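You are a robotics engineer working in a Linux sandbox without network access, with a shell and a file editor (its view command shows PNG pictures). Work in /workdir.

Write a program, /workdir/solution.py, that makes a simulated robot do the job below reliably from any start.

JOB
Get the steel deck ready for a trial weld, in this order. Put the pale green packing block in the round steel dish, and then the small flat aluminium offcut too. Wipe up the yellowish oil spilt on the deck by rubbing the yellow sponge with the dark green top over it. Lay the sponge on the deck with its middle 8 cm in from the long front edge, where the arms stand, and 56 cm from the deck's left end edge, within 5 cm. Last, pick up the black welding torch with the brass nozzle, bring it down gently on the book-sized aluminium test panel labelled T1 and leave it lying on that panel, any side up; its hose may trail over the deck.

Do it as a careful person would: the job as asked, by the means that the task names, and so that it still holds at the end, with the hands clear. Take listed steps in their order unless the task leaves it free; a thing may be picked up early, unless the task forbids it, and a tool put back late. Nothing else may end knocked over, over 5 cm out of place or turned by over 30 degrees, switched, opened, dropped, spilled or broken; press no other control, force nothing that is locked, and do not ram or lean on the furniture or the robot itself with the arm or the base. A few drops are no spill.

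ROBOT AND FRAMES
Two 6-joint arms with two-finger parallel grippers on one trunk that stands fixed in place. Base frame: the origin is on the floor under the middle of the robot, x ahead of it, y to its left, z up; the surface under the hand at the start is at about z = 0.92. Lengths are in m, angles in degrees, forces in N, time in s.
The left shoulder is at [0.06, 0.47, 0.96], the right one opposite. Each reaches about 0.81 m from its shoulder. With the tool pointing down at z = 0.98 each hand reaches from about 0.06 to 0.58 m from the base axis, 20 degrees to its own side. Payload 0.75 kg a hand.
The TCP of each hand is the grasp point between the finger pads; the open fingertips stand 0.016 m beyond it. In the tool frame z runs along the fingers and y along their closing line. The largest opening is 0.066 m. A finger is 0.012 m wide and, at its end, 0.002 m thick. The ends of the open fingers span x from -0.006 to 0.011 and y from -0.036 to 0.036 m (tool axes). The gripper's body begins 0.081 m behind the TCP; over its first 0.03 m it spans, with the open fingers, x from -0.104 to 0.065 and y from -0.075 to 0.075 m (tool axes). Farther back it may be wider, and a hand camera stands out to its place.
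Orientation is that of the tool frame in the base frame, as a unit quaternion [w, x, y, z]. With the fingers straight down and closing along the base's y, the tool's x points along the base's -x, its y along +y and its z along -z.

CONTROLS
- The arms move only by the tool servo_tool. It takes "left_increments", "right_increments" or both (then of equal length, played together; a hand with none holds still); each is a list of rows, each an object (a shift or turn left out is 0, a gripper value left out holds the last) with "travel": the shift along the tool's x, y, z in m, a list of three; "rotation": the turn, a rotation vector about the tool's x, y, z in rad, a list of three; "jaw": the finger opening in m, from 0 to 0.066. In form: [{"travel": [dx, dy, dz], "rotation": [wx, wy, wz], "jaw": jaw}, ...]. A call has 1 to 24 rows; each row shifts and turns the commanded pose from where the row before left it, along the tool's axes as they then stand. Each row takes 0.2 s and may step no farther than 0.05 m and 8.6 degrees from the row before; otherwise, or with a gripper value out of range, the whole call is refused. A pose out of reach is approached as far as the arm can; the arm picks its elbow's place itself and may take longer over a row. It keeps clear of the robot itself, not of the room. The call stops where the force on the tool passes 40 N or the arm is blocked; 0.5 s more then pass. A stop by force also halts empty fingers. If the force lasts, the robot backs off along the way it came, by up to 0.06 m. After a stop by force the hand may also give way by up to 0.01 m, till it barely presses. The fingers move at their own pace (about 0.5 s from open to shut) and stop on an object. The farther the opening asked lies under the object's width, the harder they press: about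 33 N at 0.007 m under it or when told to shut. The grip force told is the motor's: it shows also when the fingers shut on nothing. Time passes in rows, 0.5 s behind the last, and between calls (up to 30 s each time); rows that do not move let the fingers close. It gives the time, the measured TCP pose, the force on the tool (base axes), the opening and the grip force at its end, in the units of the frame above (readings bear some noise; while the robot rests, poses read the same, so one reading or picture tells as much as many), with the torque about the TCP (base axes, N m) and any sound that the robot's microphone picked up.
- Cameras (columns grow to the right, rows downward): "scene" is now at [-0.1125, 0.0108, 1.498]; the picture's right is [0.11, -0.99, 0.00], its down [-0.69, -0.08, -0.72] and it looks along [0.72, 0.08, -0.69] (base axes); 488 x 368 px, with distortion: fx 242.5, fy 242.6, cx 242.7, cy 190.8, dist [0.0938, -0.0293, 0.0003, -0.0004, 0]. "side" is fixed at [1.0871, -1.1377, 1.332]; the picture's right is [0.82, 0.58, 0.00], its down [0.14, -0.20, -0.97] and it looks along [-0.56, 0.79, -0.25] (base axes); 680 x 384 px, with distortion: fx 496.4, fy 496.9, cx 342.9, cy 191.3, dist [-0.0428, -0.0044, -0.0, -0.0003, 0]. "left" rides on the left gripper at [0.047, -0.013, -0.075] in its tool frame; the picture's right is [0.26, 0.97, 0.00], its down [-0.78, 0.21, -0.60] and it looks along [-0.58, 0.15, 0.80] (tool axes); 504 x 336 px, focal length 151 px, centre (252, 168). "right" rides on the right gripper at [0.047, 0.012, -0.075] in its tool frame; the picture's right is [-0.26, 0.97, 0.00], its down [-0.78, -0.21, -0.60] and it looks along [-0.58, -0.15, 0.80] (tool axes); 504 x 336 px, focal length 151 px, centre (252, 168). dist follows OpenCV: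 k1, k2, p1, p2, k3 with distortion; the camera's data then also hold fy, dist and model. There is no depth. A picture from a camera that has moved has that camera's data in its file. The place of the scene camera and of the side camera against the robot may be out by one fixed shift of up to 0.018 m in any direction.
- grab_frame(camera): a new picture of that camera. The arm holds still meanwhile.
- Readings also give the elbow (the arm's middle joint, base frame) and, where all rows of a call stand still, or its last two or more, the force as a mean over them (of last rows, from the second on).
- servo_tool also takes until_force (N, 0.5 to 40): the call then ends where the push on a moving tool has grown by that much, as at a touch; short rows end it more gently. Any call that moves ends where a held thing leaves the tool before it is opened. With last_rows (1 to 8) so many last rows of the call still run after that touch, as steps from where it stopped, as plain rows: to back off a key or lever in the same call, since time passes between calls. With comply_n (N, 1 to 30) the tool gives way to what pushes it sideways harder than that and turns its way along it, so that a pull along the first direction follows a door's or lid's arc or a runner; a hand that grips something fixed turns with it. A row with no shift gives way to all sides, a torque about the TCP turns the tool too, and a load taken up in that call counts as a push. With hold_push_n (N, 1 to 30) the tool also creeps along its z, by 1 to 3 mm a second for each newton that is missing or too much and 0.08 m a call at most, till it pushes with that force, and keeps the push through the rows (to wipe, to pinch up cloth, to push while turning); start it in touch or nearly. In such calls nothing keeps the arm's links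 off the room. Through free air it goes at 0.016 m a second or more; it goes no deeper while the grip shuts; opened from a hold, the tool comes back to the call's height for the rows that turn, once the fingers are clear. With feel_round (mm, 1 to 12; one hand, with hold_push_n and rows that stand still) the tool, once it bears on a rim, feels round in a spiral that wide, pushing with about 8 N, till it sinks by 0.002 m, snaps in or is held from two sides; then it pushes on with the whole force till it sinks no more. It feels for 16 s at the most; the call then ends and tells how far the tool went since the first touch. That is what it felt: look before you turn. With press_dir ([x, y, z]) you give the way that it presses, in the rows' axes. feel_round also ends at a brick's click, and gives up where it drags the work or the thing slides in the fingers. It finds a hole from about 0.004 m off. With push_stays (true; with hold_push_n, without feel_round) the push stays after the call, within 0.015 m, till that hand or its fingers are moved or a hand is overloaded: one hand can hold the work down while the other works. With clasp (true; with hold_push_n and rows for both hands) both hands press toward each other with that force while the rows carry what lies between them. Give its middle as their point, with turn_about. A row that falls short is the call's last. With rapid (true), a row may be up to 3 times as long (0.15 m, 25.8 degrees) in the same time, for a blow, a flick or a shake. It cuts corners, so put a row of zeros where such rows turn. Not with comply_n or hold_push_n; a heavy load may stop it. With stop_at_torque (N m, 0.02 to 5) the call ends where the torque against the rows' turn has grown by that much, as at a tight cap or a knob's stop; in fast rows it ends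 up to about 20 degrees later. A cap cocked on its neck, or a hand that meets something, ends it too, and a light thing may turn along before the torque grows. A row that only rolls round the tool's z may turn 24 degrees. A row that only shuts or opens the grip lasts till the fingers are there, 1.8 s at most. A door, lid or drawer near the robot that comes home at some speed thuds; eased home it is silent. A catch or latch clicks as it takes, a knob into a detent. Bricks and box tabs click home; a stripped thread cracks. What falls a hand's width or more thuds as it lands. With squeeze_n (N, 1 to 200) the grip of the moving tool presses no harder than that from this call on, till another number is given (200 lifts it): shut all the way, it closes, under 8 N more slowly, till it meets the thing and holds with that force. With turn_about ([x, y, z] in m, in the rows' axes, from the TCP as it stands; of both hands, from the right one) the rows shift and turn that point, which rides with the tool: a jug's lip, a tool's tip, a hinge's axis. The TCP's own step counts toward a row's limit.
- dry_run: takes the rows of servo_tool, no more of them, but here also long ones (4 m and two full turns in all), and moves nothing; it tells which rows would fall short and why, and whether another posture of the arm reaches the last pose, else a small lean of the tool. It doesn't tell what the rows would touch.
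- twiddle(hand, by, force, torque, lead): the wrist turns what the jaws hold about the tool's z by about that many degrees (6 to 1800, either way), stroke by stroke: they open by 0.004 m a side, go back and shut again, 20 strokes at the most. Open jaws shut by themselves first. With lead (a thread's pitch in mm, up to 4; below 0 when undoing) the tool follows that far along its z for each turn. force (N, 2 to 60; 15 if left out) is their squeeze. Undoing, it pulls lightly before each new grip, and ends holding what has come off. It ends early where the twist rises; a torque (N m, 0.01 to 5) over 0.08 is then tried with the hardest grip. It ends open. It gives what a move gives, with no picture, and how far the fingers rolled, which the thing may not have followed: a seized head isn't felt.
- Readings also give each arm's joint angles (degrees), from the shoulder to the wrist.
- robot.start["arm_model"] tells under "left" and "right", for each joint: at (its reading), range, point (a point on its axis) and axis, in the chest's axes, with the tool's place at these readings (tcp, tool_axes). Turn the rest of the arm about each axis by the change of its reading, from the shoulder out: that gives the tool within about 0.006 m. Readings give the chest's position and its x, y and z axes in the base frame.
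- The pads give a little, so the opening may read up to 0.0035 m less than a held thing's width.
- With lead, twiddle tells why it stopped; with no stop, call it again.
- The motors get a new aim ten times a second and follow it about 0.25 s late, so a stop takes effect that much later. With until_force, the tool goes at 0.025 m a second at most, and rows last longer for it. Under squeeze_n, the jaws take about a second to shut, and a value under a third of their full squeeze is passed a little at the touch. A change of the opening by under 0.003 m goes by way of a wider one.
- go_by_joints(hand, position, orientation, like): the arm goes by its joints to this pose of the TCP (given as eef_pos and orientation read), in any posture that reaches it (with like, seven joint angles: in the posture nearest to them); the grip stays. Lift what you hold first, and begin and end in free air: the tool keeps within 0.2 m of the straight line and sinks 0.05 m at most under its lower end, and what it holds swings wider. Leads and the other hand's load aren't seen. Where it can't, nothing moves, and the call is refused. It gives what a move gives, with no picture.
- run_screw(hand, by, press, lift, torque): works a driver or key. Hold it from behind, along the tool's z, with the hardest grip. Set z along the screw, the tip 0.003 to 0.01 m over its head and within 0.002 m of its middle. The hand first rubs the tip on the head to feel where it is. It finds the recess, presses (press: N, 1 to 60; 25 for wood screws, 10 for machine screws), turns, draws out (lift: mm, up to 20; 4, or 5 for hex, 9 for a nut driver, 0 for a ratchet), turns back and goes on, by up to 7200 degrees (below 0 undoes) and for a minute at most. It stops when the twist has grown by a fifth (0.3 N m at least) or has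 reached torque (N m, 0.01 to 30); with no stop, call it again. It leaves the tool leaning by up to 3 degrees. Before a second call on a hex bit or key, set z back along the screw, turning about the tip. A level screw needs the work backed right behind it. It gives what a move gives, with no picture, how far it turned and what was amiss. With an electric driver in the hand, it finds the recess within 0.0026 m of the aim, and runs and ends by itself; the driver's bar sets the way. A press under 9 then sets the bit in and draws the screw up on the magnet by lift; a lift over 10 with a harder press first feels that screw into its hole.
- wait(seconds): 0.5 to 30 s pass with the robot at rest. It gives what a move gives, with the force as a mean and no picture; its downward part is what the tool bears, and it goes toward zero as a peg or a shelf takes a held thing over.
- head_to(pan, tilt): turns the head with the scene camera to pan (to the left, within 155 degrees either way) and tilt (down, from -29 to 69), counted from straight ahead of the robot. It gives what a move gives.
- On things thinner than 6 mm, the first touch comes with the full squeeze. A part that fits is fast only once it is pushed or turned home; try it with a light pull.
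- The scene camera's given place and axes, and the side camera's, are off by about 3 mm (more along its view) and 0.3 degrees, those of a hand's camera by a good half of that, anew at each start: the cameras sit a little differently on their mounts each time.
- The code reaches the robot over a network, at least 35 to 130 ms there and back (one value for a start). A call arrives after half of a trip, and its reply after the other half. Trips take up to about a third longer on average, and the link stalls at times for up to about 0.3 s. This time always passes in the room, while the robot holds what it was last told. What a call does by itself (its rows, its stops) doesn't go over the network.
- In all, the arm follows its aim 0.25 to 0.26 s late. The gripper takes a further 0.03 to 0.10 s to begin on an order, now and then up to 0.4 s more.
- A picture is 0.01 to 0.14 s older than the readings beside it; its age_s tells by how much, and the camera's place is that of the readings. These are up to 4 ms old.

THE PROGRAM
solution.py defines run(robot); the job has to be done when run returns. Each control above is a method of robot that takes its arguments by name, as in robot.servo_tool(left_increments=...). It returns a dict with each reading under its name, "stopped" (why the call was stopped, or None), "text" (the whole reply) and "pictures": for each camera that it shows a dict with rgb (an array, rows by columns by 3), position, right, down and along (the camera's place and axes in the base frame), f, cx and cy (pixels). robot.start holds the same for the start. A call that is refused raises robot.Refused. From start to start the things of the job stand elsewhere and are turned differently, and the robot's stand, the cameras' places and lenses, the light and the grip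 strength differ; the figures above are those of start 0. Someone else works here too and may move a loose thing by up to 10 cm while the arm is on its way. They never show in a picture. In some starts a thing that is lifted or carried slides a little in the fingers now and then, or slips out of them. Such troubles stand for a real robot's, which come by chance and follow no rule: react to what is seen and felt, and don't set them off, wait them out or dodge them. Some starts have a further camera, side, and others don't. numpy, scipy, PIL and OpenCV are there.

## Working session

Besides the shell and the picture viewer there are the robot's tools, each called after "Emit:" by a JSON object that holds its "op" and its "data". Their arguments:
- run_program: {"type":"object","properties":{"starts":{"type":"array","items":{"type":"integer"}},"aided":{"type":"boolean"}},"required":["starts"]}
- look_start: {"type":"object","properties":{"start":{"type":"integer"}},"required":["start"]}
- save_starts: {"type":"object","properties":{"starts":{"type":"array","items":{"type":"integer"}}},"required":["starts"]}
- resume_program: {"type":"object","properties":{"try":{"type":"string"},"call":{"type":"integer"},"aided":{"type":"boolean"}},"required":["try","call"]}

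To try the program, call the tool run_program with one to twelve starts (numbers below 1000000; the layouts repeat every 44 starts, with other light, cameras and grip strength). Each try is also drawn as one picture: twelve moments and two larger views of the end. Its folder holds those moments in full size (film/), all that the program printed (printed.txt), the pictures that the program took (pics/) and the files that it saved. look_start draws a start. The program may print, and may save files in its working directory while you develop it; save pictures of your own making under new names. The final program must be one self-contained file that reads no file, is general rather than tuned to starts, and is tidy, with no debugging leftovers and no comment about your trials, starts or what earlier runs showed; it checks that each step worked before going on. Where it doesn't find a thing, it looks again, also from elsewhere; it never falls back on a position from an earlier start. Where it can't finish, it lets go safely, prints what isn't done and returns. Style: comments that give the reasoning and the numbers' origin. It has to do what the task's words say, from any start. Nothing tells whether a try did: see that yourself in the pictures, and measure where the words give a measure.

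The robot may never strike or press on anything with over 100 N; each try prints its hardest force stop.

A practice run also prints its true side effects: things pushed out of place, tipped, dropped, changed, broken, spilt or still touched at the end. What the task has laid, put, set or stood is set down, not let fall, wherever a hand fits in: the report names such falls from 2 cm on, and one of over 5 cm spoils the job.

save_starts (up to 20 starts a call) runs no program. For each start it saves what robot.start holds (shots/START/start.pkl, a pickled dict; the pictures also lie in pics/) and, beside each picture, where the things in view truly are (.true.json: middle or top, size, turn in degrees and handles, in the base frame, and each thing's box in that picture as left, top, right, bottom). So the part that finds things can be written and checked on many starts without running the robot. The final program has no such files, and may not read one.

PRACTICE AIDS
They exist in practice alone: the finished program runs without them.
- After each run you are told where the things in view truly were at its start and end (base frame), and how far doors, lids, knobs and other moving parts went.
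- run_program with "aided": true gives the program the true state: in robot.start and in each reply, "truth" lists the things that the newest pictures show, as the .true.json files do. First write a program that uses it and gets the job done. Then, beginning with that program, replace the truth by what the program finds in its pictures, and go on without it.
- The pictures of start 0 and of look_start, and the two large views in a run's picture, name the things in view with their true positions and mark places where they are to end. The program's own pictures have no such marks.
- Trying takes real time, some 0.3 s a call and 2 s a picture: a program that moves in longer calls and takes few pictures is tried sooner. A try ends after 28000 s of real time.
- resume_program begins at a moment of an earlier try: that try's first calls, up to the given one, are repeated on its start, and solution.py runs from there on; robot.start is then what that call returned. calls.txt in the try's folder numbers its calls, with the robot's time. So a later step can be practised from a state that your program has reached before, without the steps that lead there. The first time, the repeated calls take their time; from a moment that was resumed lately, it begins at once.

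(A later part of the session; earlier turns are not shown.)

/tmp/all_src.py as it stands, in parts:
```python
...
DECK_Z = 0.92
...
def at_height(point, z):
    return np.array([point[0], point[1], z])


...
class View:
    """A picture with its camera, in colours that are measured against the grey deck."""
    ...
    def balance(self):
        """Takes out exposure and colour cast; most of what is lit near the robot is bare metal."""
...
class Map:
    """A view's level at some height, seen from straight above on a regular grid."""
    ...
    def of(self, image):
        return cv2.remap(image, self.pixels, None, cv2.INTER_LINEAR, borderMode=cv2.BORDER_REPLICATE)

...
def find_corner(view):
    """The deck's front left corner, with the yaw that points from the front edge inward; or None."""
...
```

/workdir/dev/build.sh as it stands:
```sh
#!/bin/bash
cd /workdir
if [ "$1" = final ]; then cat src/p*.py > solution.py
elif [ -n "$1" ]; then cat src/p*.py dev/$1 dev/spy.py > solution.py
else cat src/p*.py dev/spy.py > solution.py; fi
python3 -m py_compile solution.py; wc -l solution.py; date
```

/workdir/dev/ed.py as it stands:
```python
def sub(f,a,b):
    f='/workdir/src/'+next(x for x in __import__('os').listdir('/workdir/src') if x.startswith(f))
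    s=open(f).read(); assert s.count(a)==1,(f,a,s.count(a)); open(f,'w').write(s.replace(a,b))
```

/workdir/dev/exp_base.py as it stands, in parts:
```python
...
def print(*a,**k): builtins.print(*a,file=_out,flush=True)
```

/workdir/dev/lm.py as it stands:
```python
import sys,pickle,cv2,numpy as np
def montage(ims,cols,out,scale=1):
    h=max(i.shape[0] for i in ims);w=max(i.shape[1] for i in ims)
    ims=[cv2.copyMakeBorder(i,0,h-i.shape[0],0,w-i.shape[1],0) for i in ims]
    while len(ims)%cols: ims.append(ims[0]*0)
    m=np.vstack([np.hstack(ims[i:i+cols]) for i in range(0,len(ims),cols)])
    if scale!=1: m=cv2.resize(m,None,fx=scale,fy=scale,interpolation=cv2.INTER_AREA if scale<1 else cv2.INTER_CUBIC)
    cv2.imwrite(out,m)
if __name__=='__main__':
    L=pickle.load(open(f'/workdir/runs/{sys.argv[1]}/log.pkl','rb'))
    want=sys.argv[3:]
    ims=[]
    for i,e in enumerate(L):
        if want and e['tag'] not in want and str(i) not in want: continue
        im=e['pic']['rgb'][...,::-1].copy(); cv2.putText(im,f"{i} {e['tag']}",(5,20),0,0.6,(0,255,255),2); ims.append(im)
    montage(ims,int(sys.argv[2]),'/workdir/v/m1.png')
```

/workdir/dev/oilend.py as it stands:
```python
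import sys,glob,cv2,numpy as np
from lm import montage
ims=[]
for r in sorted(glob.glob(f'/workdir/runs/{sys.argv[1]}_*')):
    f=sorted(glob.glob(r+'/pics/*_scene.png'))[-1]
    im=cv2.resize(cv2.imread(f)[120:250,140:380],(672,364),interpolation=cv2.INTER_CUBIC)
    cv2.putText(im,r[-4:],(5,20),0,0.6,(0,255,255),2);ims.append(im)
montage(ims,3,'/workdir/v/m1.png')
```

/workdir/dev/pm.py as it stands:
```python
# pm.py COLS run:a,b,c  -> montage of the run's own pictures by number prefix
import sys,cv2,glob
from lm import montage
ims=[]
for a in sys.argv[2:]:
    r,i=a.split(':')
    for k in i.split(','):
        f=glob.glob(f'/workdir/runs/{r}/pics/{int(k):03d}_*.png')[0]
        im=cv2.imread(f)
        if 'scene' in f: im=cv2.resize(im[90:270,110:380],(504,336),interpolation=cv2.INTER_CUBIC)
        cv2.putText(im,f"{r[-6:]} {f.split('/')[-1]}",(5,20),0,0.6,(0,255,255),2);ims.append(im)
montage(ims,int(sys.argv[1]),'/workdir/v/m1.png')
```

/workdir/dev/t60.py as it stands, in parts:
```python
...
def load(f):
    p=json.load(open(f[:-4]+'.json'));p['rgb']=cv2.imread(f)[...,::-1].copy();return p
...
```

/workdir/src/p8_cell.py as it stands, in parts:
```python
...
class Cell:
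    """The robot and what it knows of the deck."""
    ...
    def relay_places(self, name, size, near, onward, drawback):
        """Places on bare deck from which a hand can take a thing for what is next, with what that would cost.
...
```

Emit:
{"op": "run_program", "data": {"starts": [2518,2528,2531,2537,2511,2521,2544,2551,2526,2541]}}

```text
start 2518: the program ran to its end; ended at 469 s after 335 calls; force stops 0; side effects: none; picture: runs/048_start2518/film.png
truly, at the start (base frame, m): packing block middle [0.369, -0.35, 0.95], turned -120.0 degrees; steel parts dish middle [0.309, 0.139, 0.941], turned 78.0 degrees; aluminium offcut middle [0.314, -0.445, 0.945], turned -120.0 degrees; sponge middle [0.517, 0.07, 0.936]; steel deck top [0.57, -0.25, 0.92], turned -90.0 degrees; welding torch middle [0.641, -0.392, 0.938], turned -90.0 degrees; aluminium test panel middle [0.356, -0.412, 0.931], turned -120.0 degrees; gas nozzle middle [0.54, -0.302, 0.93], turned -90.0 degrees; torch trigger middle [0.662, -0.403, 0.939], slid to -0.0 (shut 0.0, open 0.005); pliers middle [0.342, 0.349, 0.928], turned -90.0 degrees
truly, at the end (base frame, m): packing block middle [0.294, 0.132, 0.942], turned -58.0 degrees; steel parts dish middle [0.309, 0.139, 0.941], turned 78.0 degrees; aluminium offcut middle [0.339, 0.152, 0.937], turned -56.0 degrees; sponge middle [0.284, -0.052, 0.936]; steel deck top [0.57, -0.25, 0.92], turned -90.0 degrees; welding torch middle [0.333, -0.449, 0.955], turned -144.0 degrees; aluminium test panel middle [0.358, -0.413, 0.931], turned -119.0 degrees; torch trigger middle [0.337, -0.473, 0.956], slid to -0.0 (shut 0.0, open 0.005); pliers middle [0.342, 0.349, 0.928], turned -90.0 degrees; gas nozzle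 middle [0.349, -0.314, 0.954], turned -145.0 degrees; torch hose middle [0.422, -0.747, 0.939]
truly, parts that move: torch trigger slides from 0 (shut) to 5 (open) mm: -0 at the start, -0 to -0 on the way, -0 at the end; spray bottle trigger turns from 0 (shut) to 20 (open) degrees: -0 at the start, -0 to -0 on the way, -0 at the end
Trying again: the right hand lost its grip
Trying again: the left hand lost its grip
All done.

start 2528: the program ran to its end; ended at 391 s after 276 calls; force stops 0; side effects: none; picture: runs/048_start2528/film.png
truly, at the start (base frame, m): packing block middle [0.362, -0.256, 0.95], turned -113.0 degrees; steel parts dish middle [0.297, 0.115, 0.941], turned -121.0 degrees; aluminium offcut middle [0.319, -0.357, 0.945], turned -113.0 degrees; sponge middle [0.504, 0.077, 0.936]; steel deck top [0.57, -0.25, 0.92], turned -90.0 degrees; welding torch middle [0.641, -0.392, 0.938], turned -90.0 degrees; aluminium test panel middle [0.357, -0.319, 0.931], turned -113.0 degrees; gas nozzle middle [0.541, -0.301, 0.93], turned -90.0 degrees; pliers middle [0.342, 0.349, 0.928], turned -90.0 degrees; torch trigger middle [0.663, -0.402, 0.939], slid to -0.0 (shut 0.0, open 0.005)
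truly, at the end (base frame, m): packing block middle [0.315, 0.098, 0.942], turned -130.0 degrees; steel parts dish middle [0.301, 0.115, 0.941], turned -127.0 degrees; aluminium offcut middle [0.281, 0.131, 0.937], turned -129.0 degrees; sponge middle [0.301, -0.056, 0.936]; steel deck top [0.57, -0.25, 0.92], turned -90.0 degrees; welding torch middle [0.332, -0.365, 0.955], turned -142.0 degrees; aluminium test panel middle [0.357, -0.32, 0.931], turned -113.0 degrees; torch trigger middle [0.337, -0.388, 0.957], slid to -0.0 (shut 0.0, open 0.005); pliers middle [0.342, 0.349, 0.928], turned -90.0 degrees; gas nozzle middle [0.344, -0.23, 0.954], turned -142.0 degrees; torch hose middle [0.412, -0.716, 0.939]
truly, parts that move: torch trigger slides from 0 (shut) to 5 (open) mm: -0 at the start, -0 to -0 on the way, -0 at the end; spray bottle trigger turns from 0 (shut) to 20 (open) degrees: -0 at the start, -0 to -0 on the way, -0 at the end
All done.

start 2531: the program ran to its end; ended at 450 s after 320 calls; force stops 0; side effects: none; picture: runs/048_start2531/film.png
truly, at the start (base frame, m): packing block middle [0.307, -0.363, 0.95], turned -57.0 degrees; steel parts dish middle [0.291, 0.164, 0.941], turned 179.0 degrees; aluminium offcut middle [0.366, -0.455, 0.945], turned -57.0 degrees; sponge middle [0.511, 0.116, 0.936]; steel deck top [0.57, -0.25, 0.92], turned -90.0 degrees; welding torch middle [0.641, -0.392, 0.938], turned -90.0 degrees; aluminium test panel middle [0.356, -0.402, 0.931], turned -57.0 degrees; pliers middle [0.342, 0.349, 0.928], turned -90.0 degrees; gas nozzle middle [0.54, -0.302, 0.93], turned -90.0 degrees; scouring pad middle [0.66, 0.24, 0.925], turned -78.0 degrees; torch trigger middle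 [0.662, -0.403, 0.939], slid to -0.0 (shut 0.0, open 0.005)
truly, at the end (base frame, m): packing block middle [0.275, 0.152, 0.942], turned 119.0 degrees; steel parts dish middle [0.29, 0.164, 0.941], turned 179.0 degrees; aluminium offcut middle [0.316, 0.175, 0.937], turned 121.0 degrees; sponge middle [0.292, -0.065, 0.936]; steel deck top [0.57, -0.25, 0.92], turned -90.0 degrees; welding torch middle [0.371, -0.47, 0.948], turned -65.0 degrees; aluminium test panel middle [0.366, -0.395, 0.931], turned -56.0 degrees; gas nozzle middle [0.244, -0.424, 0.938], turned -68.0 degrees; torch trigger middle [0.395, -0.472, 0.952], slid to -0.0 (shut 0.0, open 0.005); pliers middle [0.342, 0.349, 0.928], turned -90.0 degrees
truly, parts that move: torch trigger slides from 0 (shut) to 5 (open) mm: -0 at the start, -0 to -0 on the way, -0 at the end; spray bottle trigger turns from 0 (shut) to 20 (open) degrees: -0 at the start, -0 to -0 on the way, -0 at the end
All done.

start 2537: the program ran to its end; ended at 465 s after 335 calls; force stops 0; side effects: none; picture: runs/048_start2537/film.png
truly, at the start (base frame, m): packing block middle [0.283, -0.243, 0.95], turned -60.0 degrees; steel parts dish middle [0.335, 0.161, 0.941], turned -94.0 degrees; aluminium offcut middle [0.339, -0.338, 0.945], turned -60.0 degrees; sponge middle [0.561, 0.074, 0.936]; steel deck top [0.57, -0.25, 0.92], turned -90.0 degrees; welding torch middle [0.641, -0.392, 0.938], turned -90.0 degrees; aluminium test panel middle [0.331, -0.285, 0.931], turned -60.0 degrees; pliers middle [0.342, 0.349, 0.928], turned -90.0 degrees; gas nozzle middle [0.541, -0.301, 0.93], turned -90.0 degrees
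truly, at the end (base frame, m): packing block middle [0.341, 0.174, 0.942], turned -41.0 degrees; steel parts dish middle [0.335, 0.161, 0.941], turned -94.0 degrees; aluminium offcut middle [0.317, 0.136, 0.937], turned 139.0 degrees; sponge middle [0.285, -0.065, 0.936]; steel deck top [0.57, -0.25, 0.92], turned -90.0 degrees; welding torch middle [0.346, -0.337, 0.953], turned -75.0 degrees; aluminium test panel middle [0.331, -0.287, 0.931], turned -60.0 degrees; torch trigger middle [0.37, -0.342, 0.955], slid to -0.0 (shut 0.0, open 0.005); pliers middle [0.342, 0.349, 0.928], turned -90.0 degrees; gas nozzle middle [0.227, -0.273, 0.951], turned -77.0 degrees
truly, parts that move: torch trigger slides from 0 (shut) to 5 (open) mm: -0 at the start, -0 to -0 on the way, -0 at the end; spray bottle trigger turns from 0 (shut) to 20 (open) degrees: -0 at the start, -0 to -0 on the way, -0 at the end
All done.

start 2511: the program ran to its end; ended at 636 s after 407 calls; force stops 0; side effects: sponge was laid on the spill, not wiped over it; picture: runs/048_start2511/film.png
truly, at the start (base frame, m): packing block middle [0.325, -0.389, 0.95], turned 20.0 degrees; steel parts dish middle [0.385, 0.108, 0.941], turned -166.0 degrees; aluminium offcut middle [0.429, -0.352, 0.945], turned 20.0 degrees; sponge middle [0.636, -0.002, 0.936]; steel deck top [0.62, -0.3, 0.92], turned -90.0 degrees; welding torch middle [0.691, -0.442, 0.938], turned -90.0 degrees; aluminium test panel middle [0.375, -0.35, 0.931], turned 20.0 degrees; pliers middle [0.392, 0.299, 0.928], turned -90.0 degrees; gas nozzle middle [0.591, -0.351, 0.93], turned -90.0 degrees; torch trigger middle [0.713, -0.452, 0.939], slid to -0.0 (shut 0.0, open 0.005)
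truly, at the end (base frame, m): packing block middle [0.396, 0.093, 0.942], turned 69.0 degrees; steel parts dish middle [0.381, 0.109, 0.941], turned -161.0 degrees; aluminium offcut middle [0.358, 0.117, 0.937], turned 66.0 degrees; sponge middle [0.661, 0.013, 0.936]; steel deck top [0.62, -0.3, 0.92], turned -90.0 degrees; welding torch middle [0.691, -0.442, 0.938], turned -90.0 degrees; aluminium test panel middle [0.378, -0.358, 0.931], turned 19.0 degrees; scouring pad middle [0.71, 0.19, 0.925], turned -78.0 degrees; pliers middle [0.392, 0.299, 0.928], turned -90.0 degrees; spray bottle trigger middle [0.887, 0.085, 1.145], turned to -0.0 degrees (shut 0.0, open 20.0); spray bottle middle [0.9, 0.12, 1.055], turned 70.0 degrees; gas nozzle middle [0.591, -0.351, 0.93], turned -90.0 degrees
truly, parts that move: torch trigger slides from 0 (shut) to 5 (open) mm: -0 at the start, -0 to -0 on the way, -0 at the end; spray bottle trigger turns from 0 (shut) to 20 (open) degrees: -0 at the start, -0 to -0 on the way, -0 at the end
Trying again: the fingers have a poor hold of the sponge
Trying again: the left arm was stopped on its way
Trying again: the left arm was stopped on its way
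Trying again: the left arm was stopped on its way
Trying again: the left arm was stopped on its way
Trying again: the left arm was stopped on its way
Trying again: the left arm was stopped on its way
Trying again: the left arm was stopped on its way
Trying again: the left arm was stopped on its way
Trying again: the left arm was stopped on its way
Trying again: the left arm was stopped on its way
Trying again: the left arm was stopped on its way
Trying again: the left arm was stopped on its way
Trying again: the left arm was stopped on its way
Trying again: the left arm was stopped on its way
Trying again: the left arm was stopped on its way
Trying again: the left arm was stopped on its way
Trying again: the left arm was stopped on its way
Trying again: the left arm was stopped on its way
Not done: wipe up the oil and lay the sponge down
Not done: lay the torch on the panel

start 2521: the program ran to its end; ended at 533 s after 367 calls; force stops 0; side effects: none; picture: runs/048_start2521/film.png
truly, at the start (base frame, m): packing block middle [0.339, -0.162, 0.95], turned -78.0 degrees; steel parts dish middle [0.377, 0.296, 0.941], turned 171.0 degrees; aluminium offcut middle [0.362, -0.269, 0.945], turned -78.0 degrees; sponge middle [0.594, 0.185, 0.936]; steel deck top [0.62, -0.1, 0.92], turned -90.0 degrees; welding torch middle [0.691, -0.242, 0.938], turned -90.0 degrees; aluminium test panel middle [0.371, -0.216, 0.931], turned -78.0 degrees; gas nozzle middle [0.591, -0.151, 0.93], turned -90.0 degrees
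truly, at the end (base frame, m): packing block middle [0.385, 0.309, 0.942], turned -19.0 degrees; steel parts dish middle [0.377, 0.296, 0.941], turned 171.0 degrees; aluminium offcut middle [0.36, 0.268, 0.937], turned -20.0 degrees; sponge middle [0.342, 0.075, 0.936]; steel deck top [0.62, -0.1, 0.92], turned -90.0 degrees; welding torch middle [0.367, -0.295, 0.951], turned -77.0 degrees; aluminium test panel middle [0.372, -0.215, 0.931], turned -78.0 degrees; pliers middle [0.392, 0.499, 0.928], turned -90.0 degrees; torch trigger middle [0.39, -0.301, 0.954], slid to -0.0 (shut 0.0, open 0.005); gas nozzle middle [0.251, -0.225, 0.945], turned -78.0 degrees
truly, parts that move: torch trigger slides from 0 (shut) to 5 (open) mm: -0 at the start, -0 to -0 on the way, -0 at the end; spray bottle trigger turns from 0 (shut) to 20 (open) degrees: -0 at the start, -0 to -0 on the way, -0 at the end
Trying again: the left hand lost its grip
All done.

start 2544: the program ran to its end; ended at 435 s after 297 calls; force stops 0; side effects: none; picture: runs/048_start2544/film.png
truly, at the start (base frame, m): packing block middle [0.296, -0.421, 0.95], turned -89.0 degrees; steel parts dish middle [0.335, 0.069, 0.941], turned 5.0 degrees; aluminium offcut middle [0.298, -0.531, 0.945], turned -89.0 degrees; sponge middle [0.473, 0.133, 0.936]; steel deck top [0.57, -0.3, 0.92], turned -90.0 degrees; welding torch middle [0.641, -0.442, 0.938], turned -90.0 degrees; aluminium test panel middle [0.317, -0.481, 0.931], turned -89.0 degrees; pliers middle [0.342, 0.299, 0.928], turned -90.0 degrees; gas nozzle middle [0.541, -0.351, 0.93], turned -90.0 degrees; torch trigger middle [0.663, -0.452, 0.939], slid to -0.0 (shut 0.0, open 0.005)
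truly, at the end (base frame, m): packing block middle [0.336, 0.07, 0.942], turned -120.0 degrees; steel parts dish middle [0.331, 0.073, 0.941], turned 5.0 degrees; aluminium offcut middle [0.298, 0.095, 0.937], turned 56.0 degrees; sponge middle [0.3, -0.112, 0.936]; steel deck top [0.57, -0.3, 0.92], turned -90.0 degrees; welding torch middle [0.3, -0.534, 0.952], turned -99.0 degrees; aluminium test panel middle [0.317, -0.481, 0.931], turned -89.0 degrees; gas nozzle middle [0.216, -0.427, 0.948], turned -101.0 degrees; torch trigger middle [0.319, -0.548, 0.954], slid to -0.0 (shut 0.0, open 0.005); pliers middle [0.342, 0.299, 0.928], turned -90.0 degrees; torch hose middle [0.51, -0.785, 0.938]
truly, parts that move: torch trigger slides from 0 (shut) to 5 (open) mm: -0 at the start, -0 to -0 on the way, -0 at the end; spray bottle trigger turns from 0 (shut) to 20 (open) degrees: -0 at the start, -0 to -0 on the way, -0 at the end
All done.

start 2551: the program ran to its end; ended at 802 s after 505 calls; force stops 0; side effects: pliers was pushed out of place; picture: runs/048_start2551/film.png
truly, at the start (base frame, m): packing block middle [0.274, -0.219, 0.95], turned 1.0 degrees; steel parts dish middle [0.301, 0.119, 0.941], turned -95.0 degrees; aluminium offcut middle [0.384, -0.217, 0.945], turned 1.0 degrees; sponge middle [0.448, 0.173, 0.936]; steel deck top [0.57, -0.25, 0.92], turned -90.0 degrees; welding torch middle [0.641, -0.392, 0.938], turned -90.0 degrees; aluminium test panel middle [0.334, -0.198, 0.931], turned 1.0 degrees; pliers middle [0.342, 0.349, 0.928], turned -90.0 degrees; gas nozzle middle [0.541, -0.301, 0.93], turned -90.0 degrees
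truly, at the end (base frame, m): packing block middle [0.31, 0.1, 0.942], turned 56.0 degrees; steel parts dish middle [0.301, 0.119, 0.941], turned -96.0 degrees; aluminium offcut middle [0.28, 0.13, 0.937], turned 54.0 degrees; sponge middle [0.3, -0.049, 0.936]; steel deck top [0.57, -0.25, 0.92], turned -90.0 degrees; welding torch middle [0.337, -0.233, 0.955], turned -78.0 degrees; aluminium test panel middle [0.335, -0.197, 0.931], turned 1.0 degrees; pliers middle [0.349, 0.354, 0.928], turned -48.0 degrees; torch trigger middle [0.36, -0.239, 0.956], slid to -0.0 (shut 0.0, open 0.005); gas nozzle middle [0.221, -0.164, 0.953], turned -76.0 degrees
truly, parts that move: torch trigger slides from 0 (shut) to 5 (open) mm: -0 at the start, -0 to -0 on the way, -0 at the end; spray bottle trigger turns from 0 (shut) to 20 (open) degrees: -0 at the start, -0 to -0 on the way, -0 at the end
Trying again: the right hand lost its grip
Trying again: the right hand lost its grip
Trying again: the right hand lost its grip
Trying again: the fingers have a poor hold of the offcut
Trying again: the fingers have a poor hold of the offcut
Trying again: the fingers have a poor hold of the offcut
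All done.

start 2526: the program ran to its end; ended at 321 s after 244 calls; force stops 0; side effects: none; picture: runs/048_start2526/film.png
truly, at the start (base frame, m): packing block middle [0.345, -0.313, 0.95], turned -85.0 degrees; steel parts dish middle [0.308, 0.044, 0.941], turned -73.0 degrees; aluminium offcut middle [0.356, -0.423, 0.945], turned -85.0 degrees; sponge middle [0.48, 0.05, 0.936]; steel deck top [0.57, -0.3, 0.92], turned -90.0 degrees; welding torch middle [0.641, -0.442, 0.938], turned -90.0 degrees; aluminium test panel middle [0.371, -0.371, 0.931], turned -85.0 degrees; gas nozzle middle [0.54, -0.352, 0.93], turned -90.0 degrees; pliers middle [0.342, 0.299, 0.928], turned -90.0 degrees; torch trigger middle [0.662, -0.453, 0.939], slid to -0.0 (shut 0.0, open 0.005); orange air valve lever middle [0.665, 0.797, 1.111], turned to 0.0 degrees (shut 0.0, open 90.0); scouring pad middle [0.66, 0.19, 0.925], turned -78.0 degrees
truly, at the end (base frame, m): packing block middle [0.26, 0.065, 0.942], turned -116.0 degrees; steel parts dish middle [0.272, 0.056, 0.941], turned -89.0 degrees; aluminium offcut middle [0.304, 0.049, 0.937], turned -116.0 degrees; sponge middle [0.288, -0.114, 0.936]; steel deck top [0.57, -0.3, 0.92], turned -90.0 degrees; welding torch middle [0.351, -0.433, 0.952], turned -93.0 degrees; aluminium test panel middle [0.363, -0.371, 0.931], turned -86.0 degrees; torch trigger middle [0.372, -0.445, 0.954], slid to -0.0 (shut 0.0, open 0.005); gas nozzle middle [0.258, -0.334, 0.948], turned -94.0 degrees; pliers middle [0.342, 0.299, 0.928], turned -90.0 degrees
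truly, parts that move: torch trigger slides from 0 (shut) to 5 (open) mm: -0 at the start, -0 to -0 on the way, -0 at the end; orange air valve lever turns from 0 (shut) to 90 (open) degrees: 0 at the start, 0 to 0 on the way, 0 at the end; spray bottle trigger turns from 0 (shut) to 20 (open) degrees: -0 at the start, -0 to -0 on the way, -0 at the end
All done.

start 2541: the program ran to its end; ended at 459 s after 334 calls; force stops 0; side effects: none; picture: runs/048_start2541/film.png
truly, at the start (base frame, m): packing block middle [0.282, -0.132, 0.95], turned -99.0 degrees; steel parts dish middle [0.325, 0.216, 0.941], turned 87.0 degrees; aluminium offcut middle [0.264, -0.24, 0.945], turned -99.0 degrees; sponge middle [0.483, 0.161, 0.936]; steel deck top [0.57, -0.15, 0.92], turned -90.0 degrees; welding torch middle [0.641, -0.292, 0.938], turned -90.0 degrees; aluminium test panel middle [0.292, -0.194, 0.931], turned -99.0 degrees; gas nozzle middle [0.541, -0.201, 0.93], turned -90.0 degrees; pliers middle [0.342, 0.449, 0.928], turned -90.0 degrees
truly, at the end (base frame, m): packing block middle [0.343, 0.227, 0.942], turned -42.0 degrees; steel parts dish middle [0.325, 0.216, 0.941], turned 87.0 degrees; aluminium offcut middle [0.314, 0.195, 0.937], turned -43.0 degrees; sponge middle [0.297, 0.039, 0.936]; steel deck top [0.57, -0.15, 0.92], turned -90.0 degrees; welding torch middle [0.271, -0.258, 0.952], turned -111.0 degrees; aluminium test panel middle [0.296, -0.193, 0.931], turned -98.0 degrees; pliers middle [0.342, 0.449, 0.928], turned -90.0 degrees; torch trigger middle [0.287, -0.276, 0.955], slid to -0.0 (shut 0.0, open 0.005); torch hose middle [0.458, -0.606, 0.94]; gas nozzle middle [0.214, -0.135, 0.95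], turned -112.0 degrees
truly, parts that move: torch trigger slides from 0 (shut) to 5 (open) mm: -0 at the start, -0 to -0 on the way, -0 at the end; spray bottle trigger turns from 0 (shut) to 20 (open) degrees: -0 at the start, -0 to -0 on the way, -0 at the end
Trying again: the block has moved
All done.
```

```bash
cd /workdir; d=runs/048_start2511; ls $d; ls $d/pics/*.png | xargs -n1 basename | tr '\n' ' '; echo; tail -32 $d/calls.txt | tr '\n' ';'; echo; ls runs/048_start2551/pics/*.png | xargs -n1 basename | tr '\n' ' '; grep -n "def grips_for" -A26 src/p7_plan.py; cd dev; python3 oilend.py 048
```

```text
calls.txt
film
film.png
pics
printed.txt
solution.py
000_left.png 000_right.png 000_scene.png 000_side.png 007_scene.png 009_scene.png 013_right.png 015_right.png 034_right.png 036_right.png 059_right.png 064_scene.png 068_right.png 072_right.png 075_right.png 096_right.png 116_right.png 121_scene.png 125_right.png 130_right.png 174_scene.png 177_left.png 189_scene.png 192_left.png 204_scene.png 207_left.png 219_scene.png 222_left.png 234_scene.png 237_left.png 249_scene.png 252_left.png 264_scene.png 267_left.png 279_scene.png 282_left.png 294_scene.png 297_left.png 309_scene.png 312_left.png 324_scene.png 327_left.png 332_scene.png 335_left.png 346_scene.png 349_left.png 360_scene.png 363_left.png 374_scene.png 377_left.png 388_scene.png 391_left.png 402_scene.png 405_left.png 416_scene.png 419_left.png 430_scene.png 433_left.png 
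376 590.2 s servo_tool;377 591.0 s go_by_joints;378 592.0 s head_to;379 592.1 s grab_frame;380 599.3 s servo_tool;381 600.2 s servo_tool;382 600.3 s grab_frame;383 603.0 s servo_tool;384 603.9 s servo_tool;385 605.1 s servo_tool;386 606.6 s servo_tool;387 607.8 s servo_tool;388 608.7 s servo_tool;389 609.7 s servo_tool;390 612.9 s servo_tool;391 613.6 s go_by_joints;392 614.7 s head_to;393 614.8 s grab_frame;394 621.4 s servo_tool;395 622.4 s servo_tool;396 622.4 s grab_frame;397 625.1 s servo_tool;398 625.9 s servo_tool;399 627.1 s servo_tool;400 628.6 s servo_tool;401 630.0 s servo_tool;402 631.0 s servo_tool;403 631.9 s servo_tool;404 632.7 s servo_tool;405 634.4 s servo_tool;406 635.4 s servo_tool;407 636.3 s servo_tool;
000_left.png 000_right.png 000_scene.png 000_side.png 007_scene.png 009_scene.png 013_right.png 015_right.png 041_scene.png 045_right.png 049_right.png 073_scene.png 077_right.png 079_right.png 105_scene.png 109_right.png 111_right.png 128_right.png 131_right.png 146_right.png 151_scene.png 154_right.png 158_right.png 160_right.png 190_scene.png 193_left.png 196_left.png 209_left.png 211_left.png 231_scene.png 234_left.png 237_left.png 257_scene.png 260_left.png 264_left.png 266_left.png 286_scene.png 289_left.png 292_left.png 295_left.png 315_scene.png 318_left.png 321_left.png 339_scene.png 342_left.png 344_left.png 357_left.png 359_left.png 361_left.png 377_left.png 382_scene.png 385_left.png 389_left.png 439_scene.png 466_scene.png 468_scene.png 471_right.png 476_right.png 506_scene.png 509_right.png 512_right.png 548_scene.png 110:def grips_for(name, pose, things):
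111-    """Ways to take a thing, easiest first: (strain, grip, the pose with the hand's yaw).
112-
113-    Of each hand and pitch, only the plain grip and the easiest rolled or shifted one are kept.
114-    """
115-    hold, ways = HOLDS[name], {}
116-    for side in SIDES:
117-        if gap(pose.point, SHOULDER[side]) > FULL_STRETCH + WRIST_TO_TCP + 0.03:
118-            continue
119-        faced = pose if name in ("torch", "nozzle") else facing(side, pose)
120-        for pitch, roll, offset in lattice(np.arange(hold.pitches[0], hold.pitches[1] + 1, 5),
121-                                           np.arange(-hold.roll, hold.roll + 1, 5), hold.offsets):
122-            grip = Grip(name, side, np.radians(pitch), np.radians(roll), offset)
123-            strain, kind = float(grip.strain(faced.point, faced.yaw, things)[0]), (side, pitch, roll != 0 or offset < 0)
124-            if strain < ways.get(kind, [np.inf])[0]:
125-                ways[kind] = (strain, grip, faced)
126-    return sorted(ways.values(), key=lambda way: way[0])
127-
128-
129-def easiest(grip, size, places, things):
130-    """Of some (spots, yaw, drawbacks) places, the one where a thing of this size is put most easily: (cost, pose)."""
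131-    best = (np.inf, None)
132-    for spots, yaw, drawbacks in places:
133-        costs = drawbacks + grip.strain(spots, yaw, things, size)
134-        if costs.min() < best[0]:
135-            best = (costs.min(), Pose(np.atleast_2d(spots)[costs.argmin()], yaw, size))
136-    return best
```

View /workdir/runs/048_start2511/film.png

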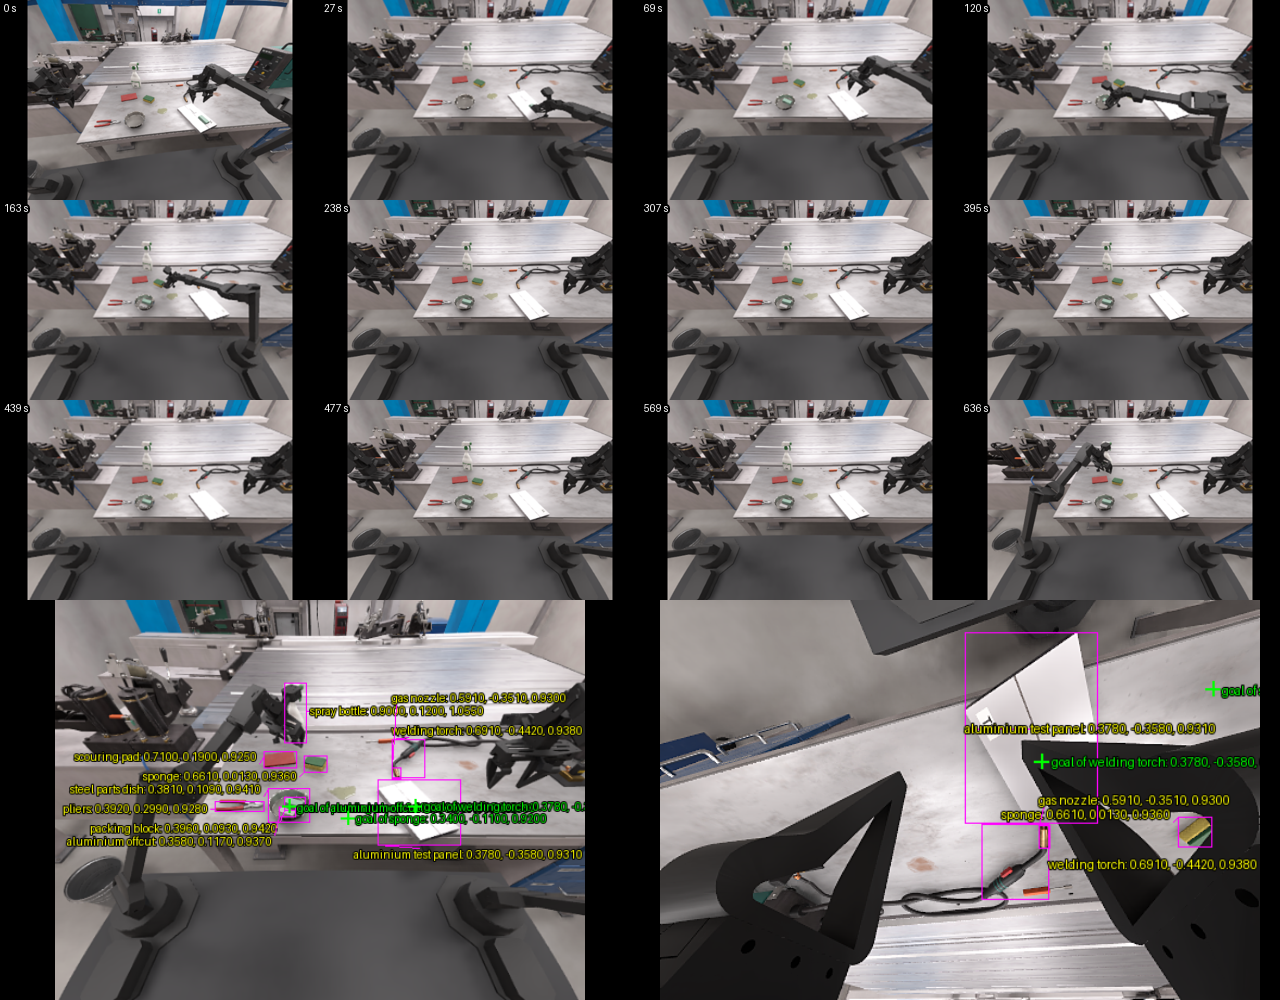

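View /workdir/runs/048_start2551/film.png

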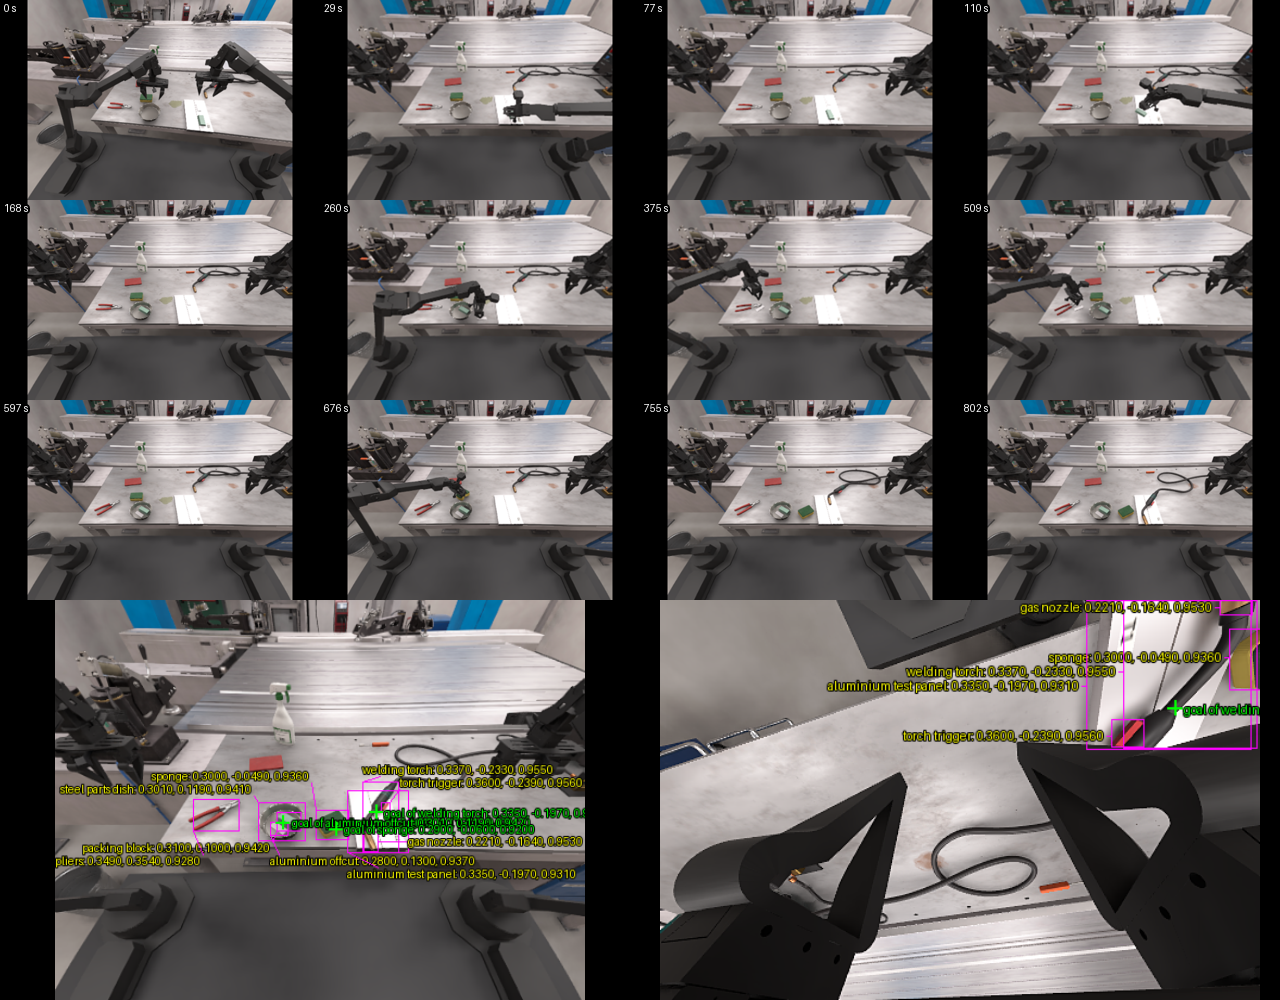

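View /workdir/v/m1.png

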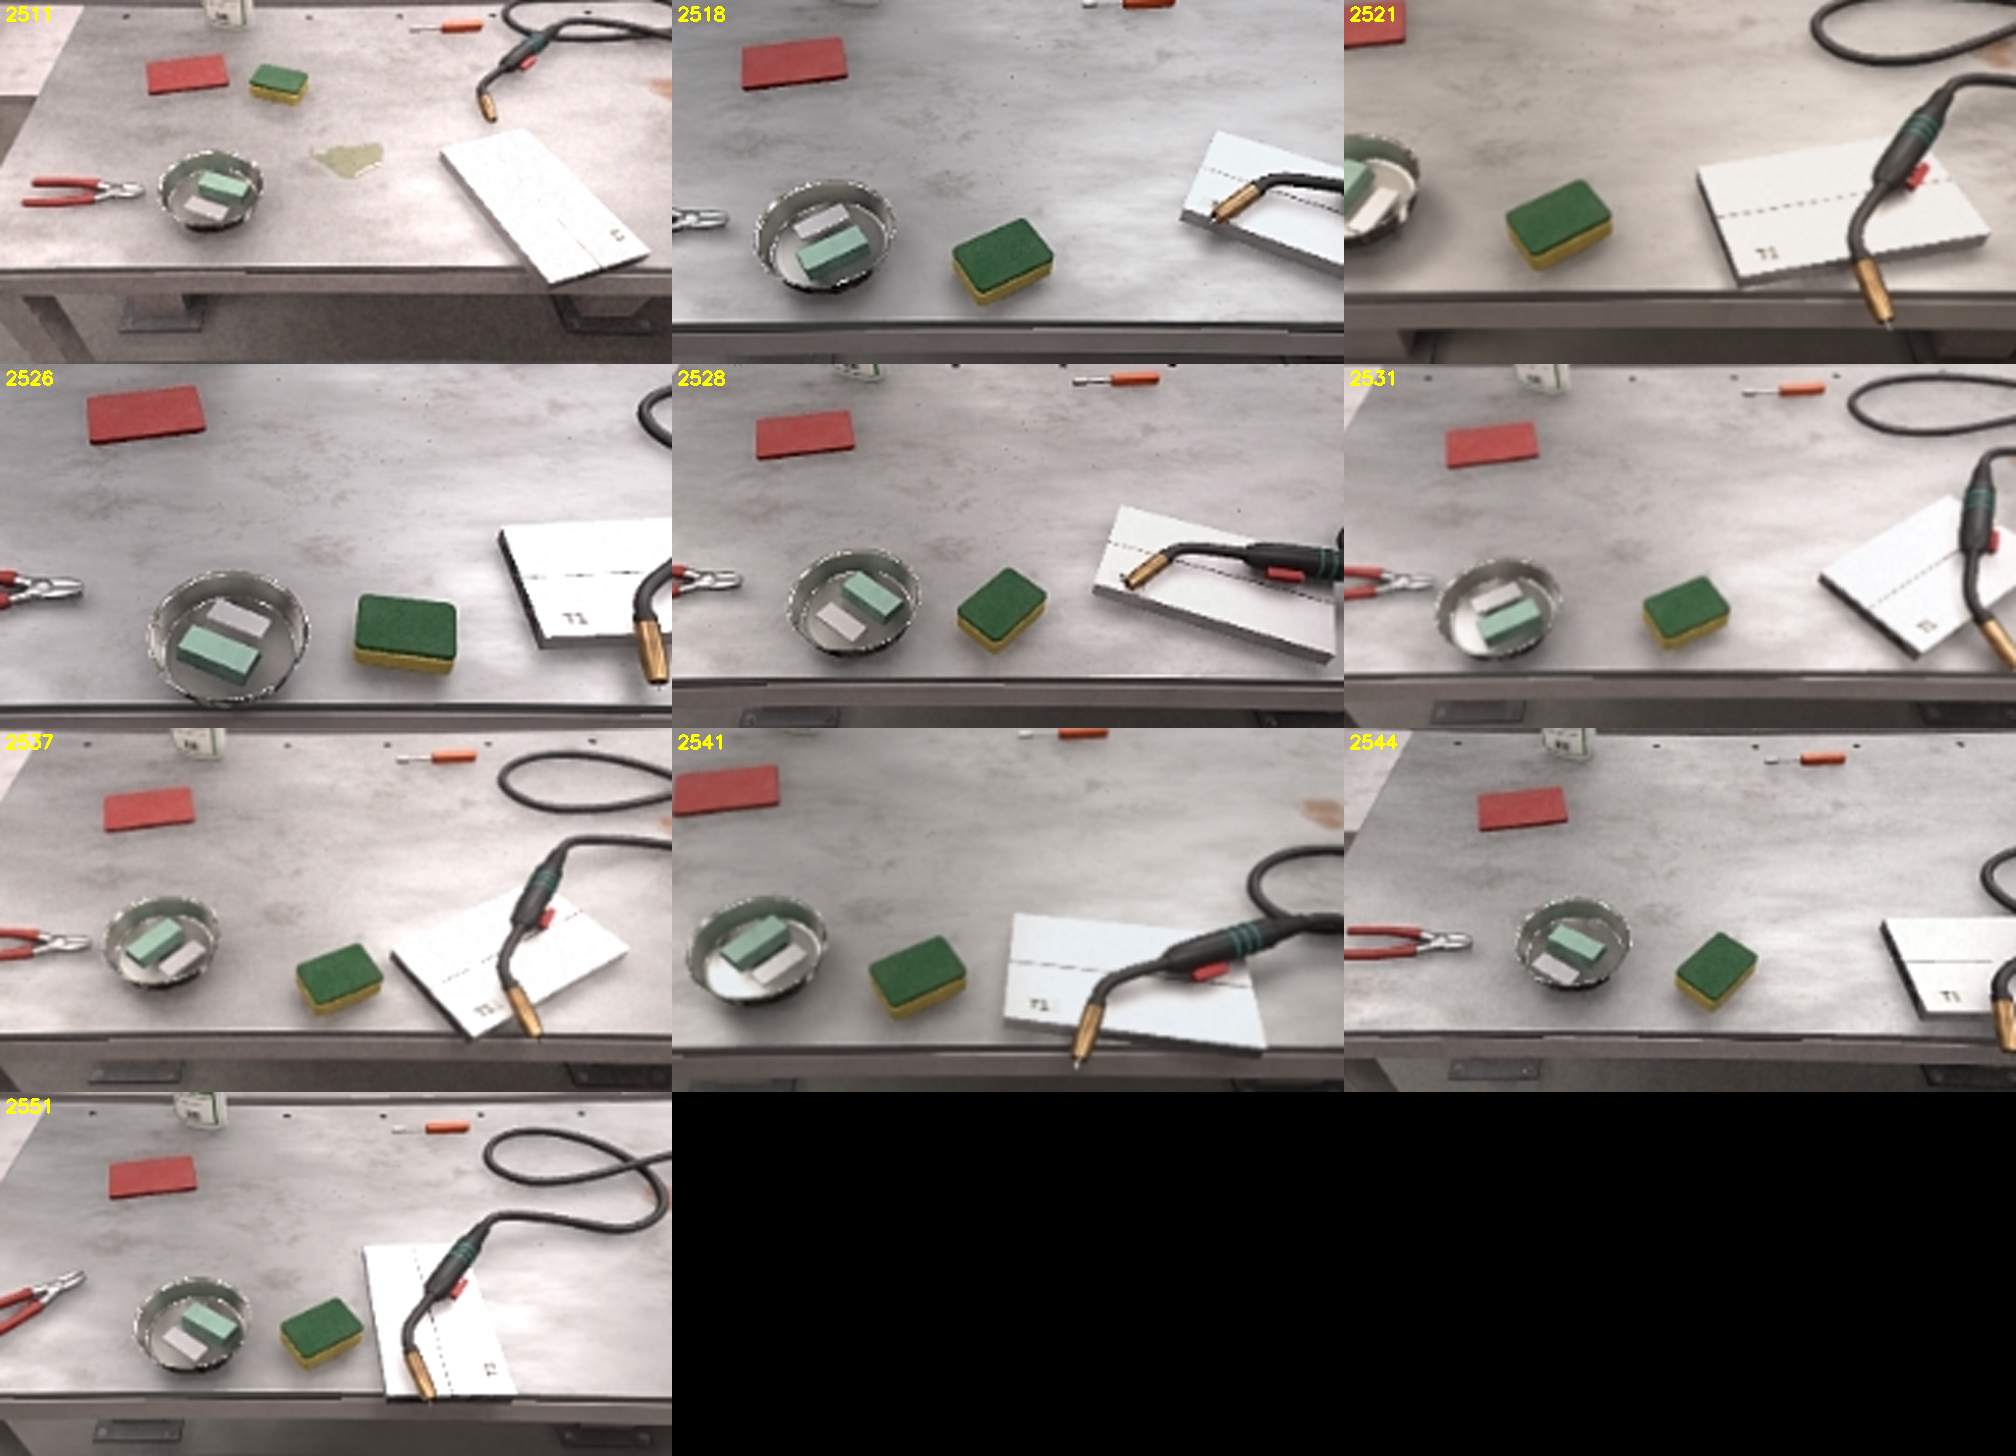

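```bash
cd /workdir/dev; python3 pm.py 3 048_start2551:196,209,211,231,237,260,264,292,321
```

```text
(no output)
```

View /workdir/v/m1.png

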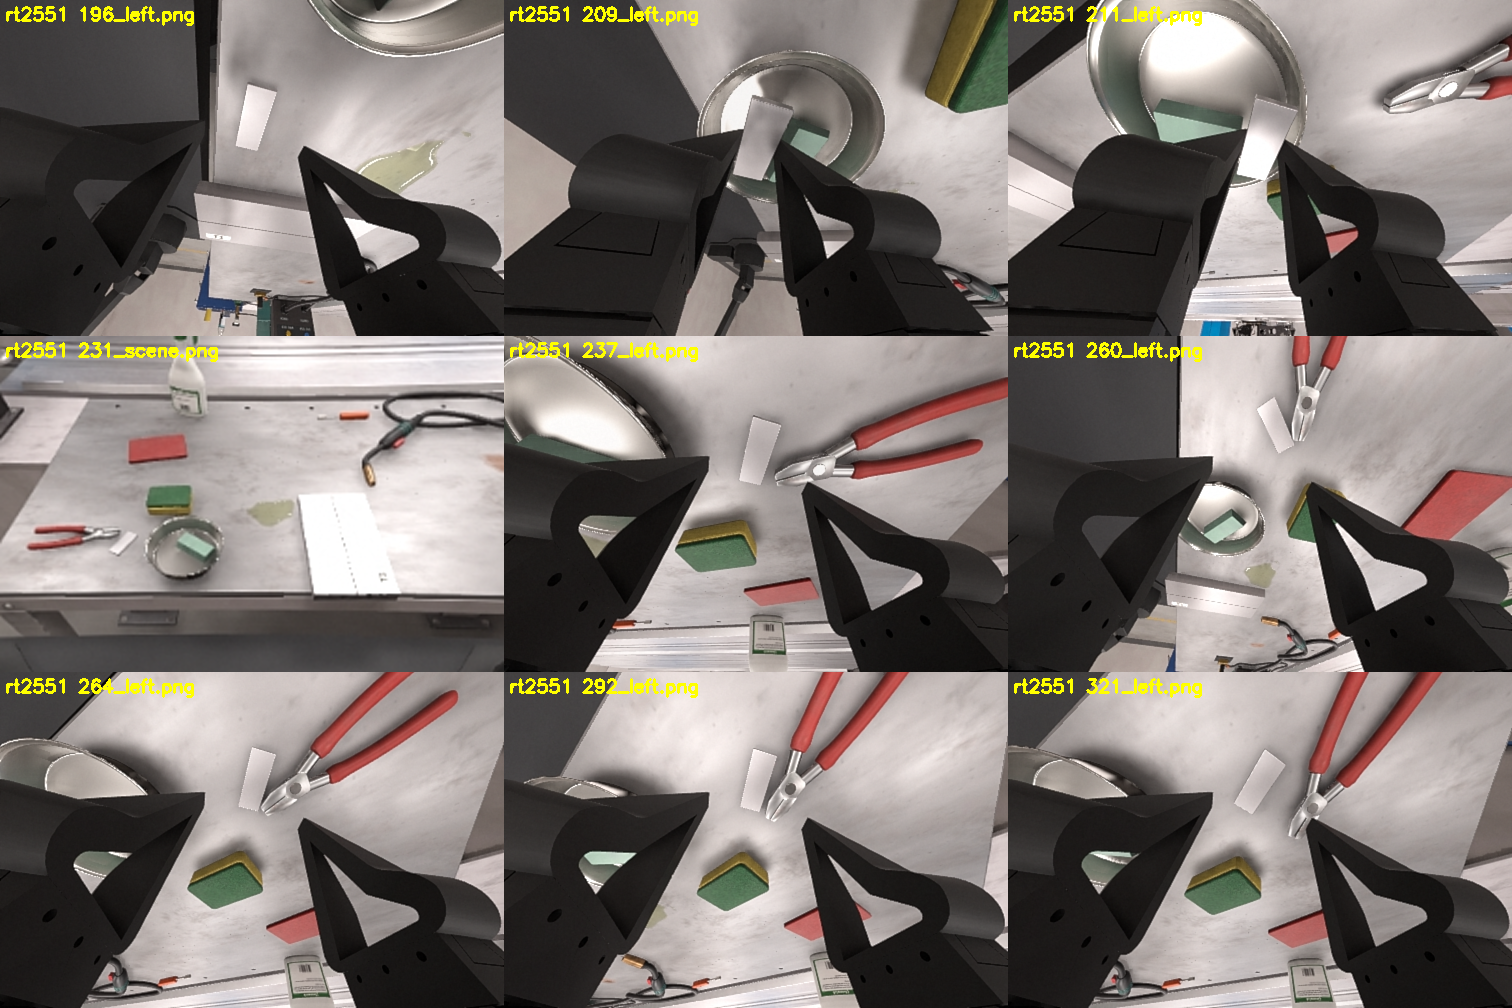

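```bash
cd /workdir; cat > /tmp/e.py <<'EOF'
from ed import sub
sub('p8', '''        oil = np.zeros((0, 3)) if self.oil is None''', '''        deck = Map(view, at_height((0.4, 0.0), DECK_Z), (0.16, 0.55), 0.005)
        handles = deck.points[(deck.of(view.green) < -0.12) & deck.seen][::3]
        oil = np.zeros((0, 3)) if self.oil is None''')
sub('p8', '''            taking = np.full(len(spots), np.inf)
''', '''            # The pliers' jaws don't show against the steel. They reach some 70 mm past the red handles.
            cost += 8 * (np.linalg.norm(spots[:, None] - handles, axis=2) < 0.125).any(1)
            taking = np.full(len(spots), np.inf)
''')
EOF
PYTHONPATH=/workdir/dev python3 /tmp/e.py; dev/build.sh final; cat > /tmp/t.py <<'EOF'
import sys,glob,cv2,json,pickle,numpy as np,time
sys.path.insert(0,'/workdir');import solution as S
def V(f):
    j=json.load(open(f[:-3]+'json'));j['rgb']=cv2.imread(f)[...,::-1];return S.View(j).balance()
for r in sorted(glob.glob('/workdir/runs/048_*')):
    v=V(sorted(glob.glob(r+'/pics/*_scene.png'))[2])
    deck=S.Map(v,S.at_height((0.4,0.0),S.DECK_Z),(0.16,0.55),0.005)
    h=deck.points[(deck.of(v.green)<-0.12)&deck.seen][::3]
    print(r[-4:],h.shape,h.min(0).round(2) if len(h) else '',h.max(0).round(2) if len(h) else '')
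c=S.Cell.__new__(S.Cell);c.known={};c.overview=v;c.oil=None;c.finished=set();c.head_errors=[];c.head_corner=S.find_corner(v)
t=time.time();p=c.relay_places('offcut',S.OFFCUT_SIZE,np.array([0.3,0.2,0.95]),lambda g:0.0,None);print(len(p),time.time()-t)
print((np.linalg.norm(np.zeros((5,3))[:,None]-np.zeros((0,3)),axis=2)<0.1).any(1),(np.linalg.norm(np.zeros((0,3))[:,None]-np.zeros((4,3)),axis=2)<0.1).any(1))
EOF
timeout 40 python3 /tmp/t.py
```

```text
1888 solution.py
2511 (76, 3) [0.38 0.29 0.92] [0.45 0.39 0.92]
2518 (73, 3) [ 0.33 -0.3   0.92] [0.56 0.44 0.92]
2521 (35, 3) [0.38 0.5  0.92] [0.45 0.55 0.92]
2526 (71, 3) [ 0.33 -0.36  0.92] [0.56 0.4  0.92]
2528 (79, 3) [ 0.34 -0.3   0.92] [0.56 0.46 0.92]
2531 (75, 3) [ 0.33 -0.32  0.92] [0.56 0.44 0.92]
2537 (74, 3) [ 0.34 -0.31  0.92] [0.56 0.45 0.92]
2541 (67, 3) [ 0.34 -0.2   0.92] [0.56 0.55 0.92]
2544 (76, 3) [ 0.34 -0.37  0.92] [0.56 0.4  0.92]
2551 (76, 3) [ 0.34 -0.31  0.92] [0.56 0.45 0.92]
24 0.15500545501708984
[False False False False False] []
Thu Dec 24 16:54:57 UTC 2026
```

```bash
cd /workdir; cp solution.py dev/final_v7.py
```

```text
(no output)
```

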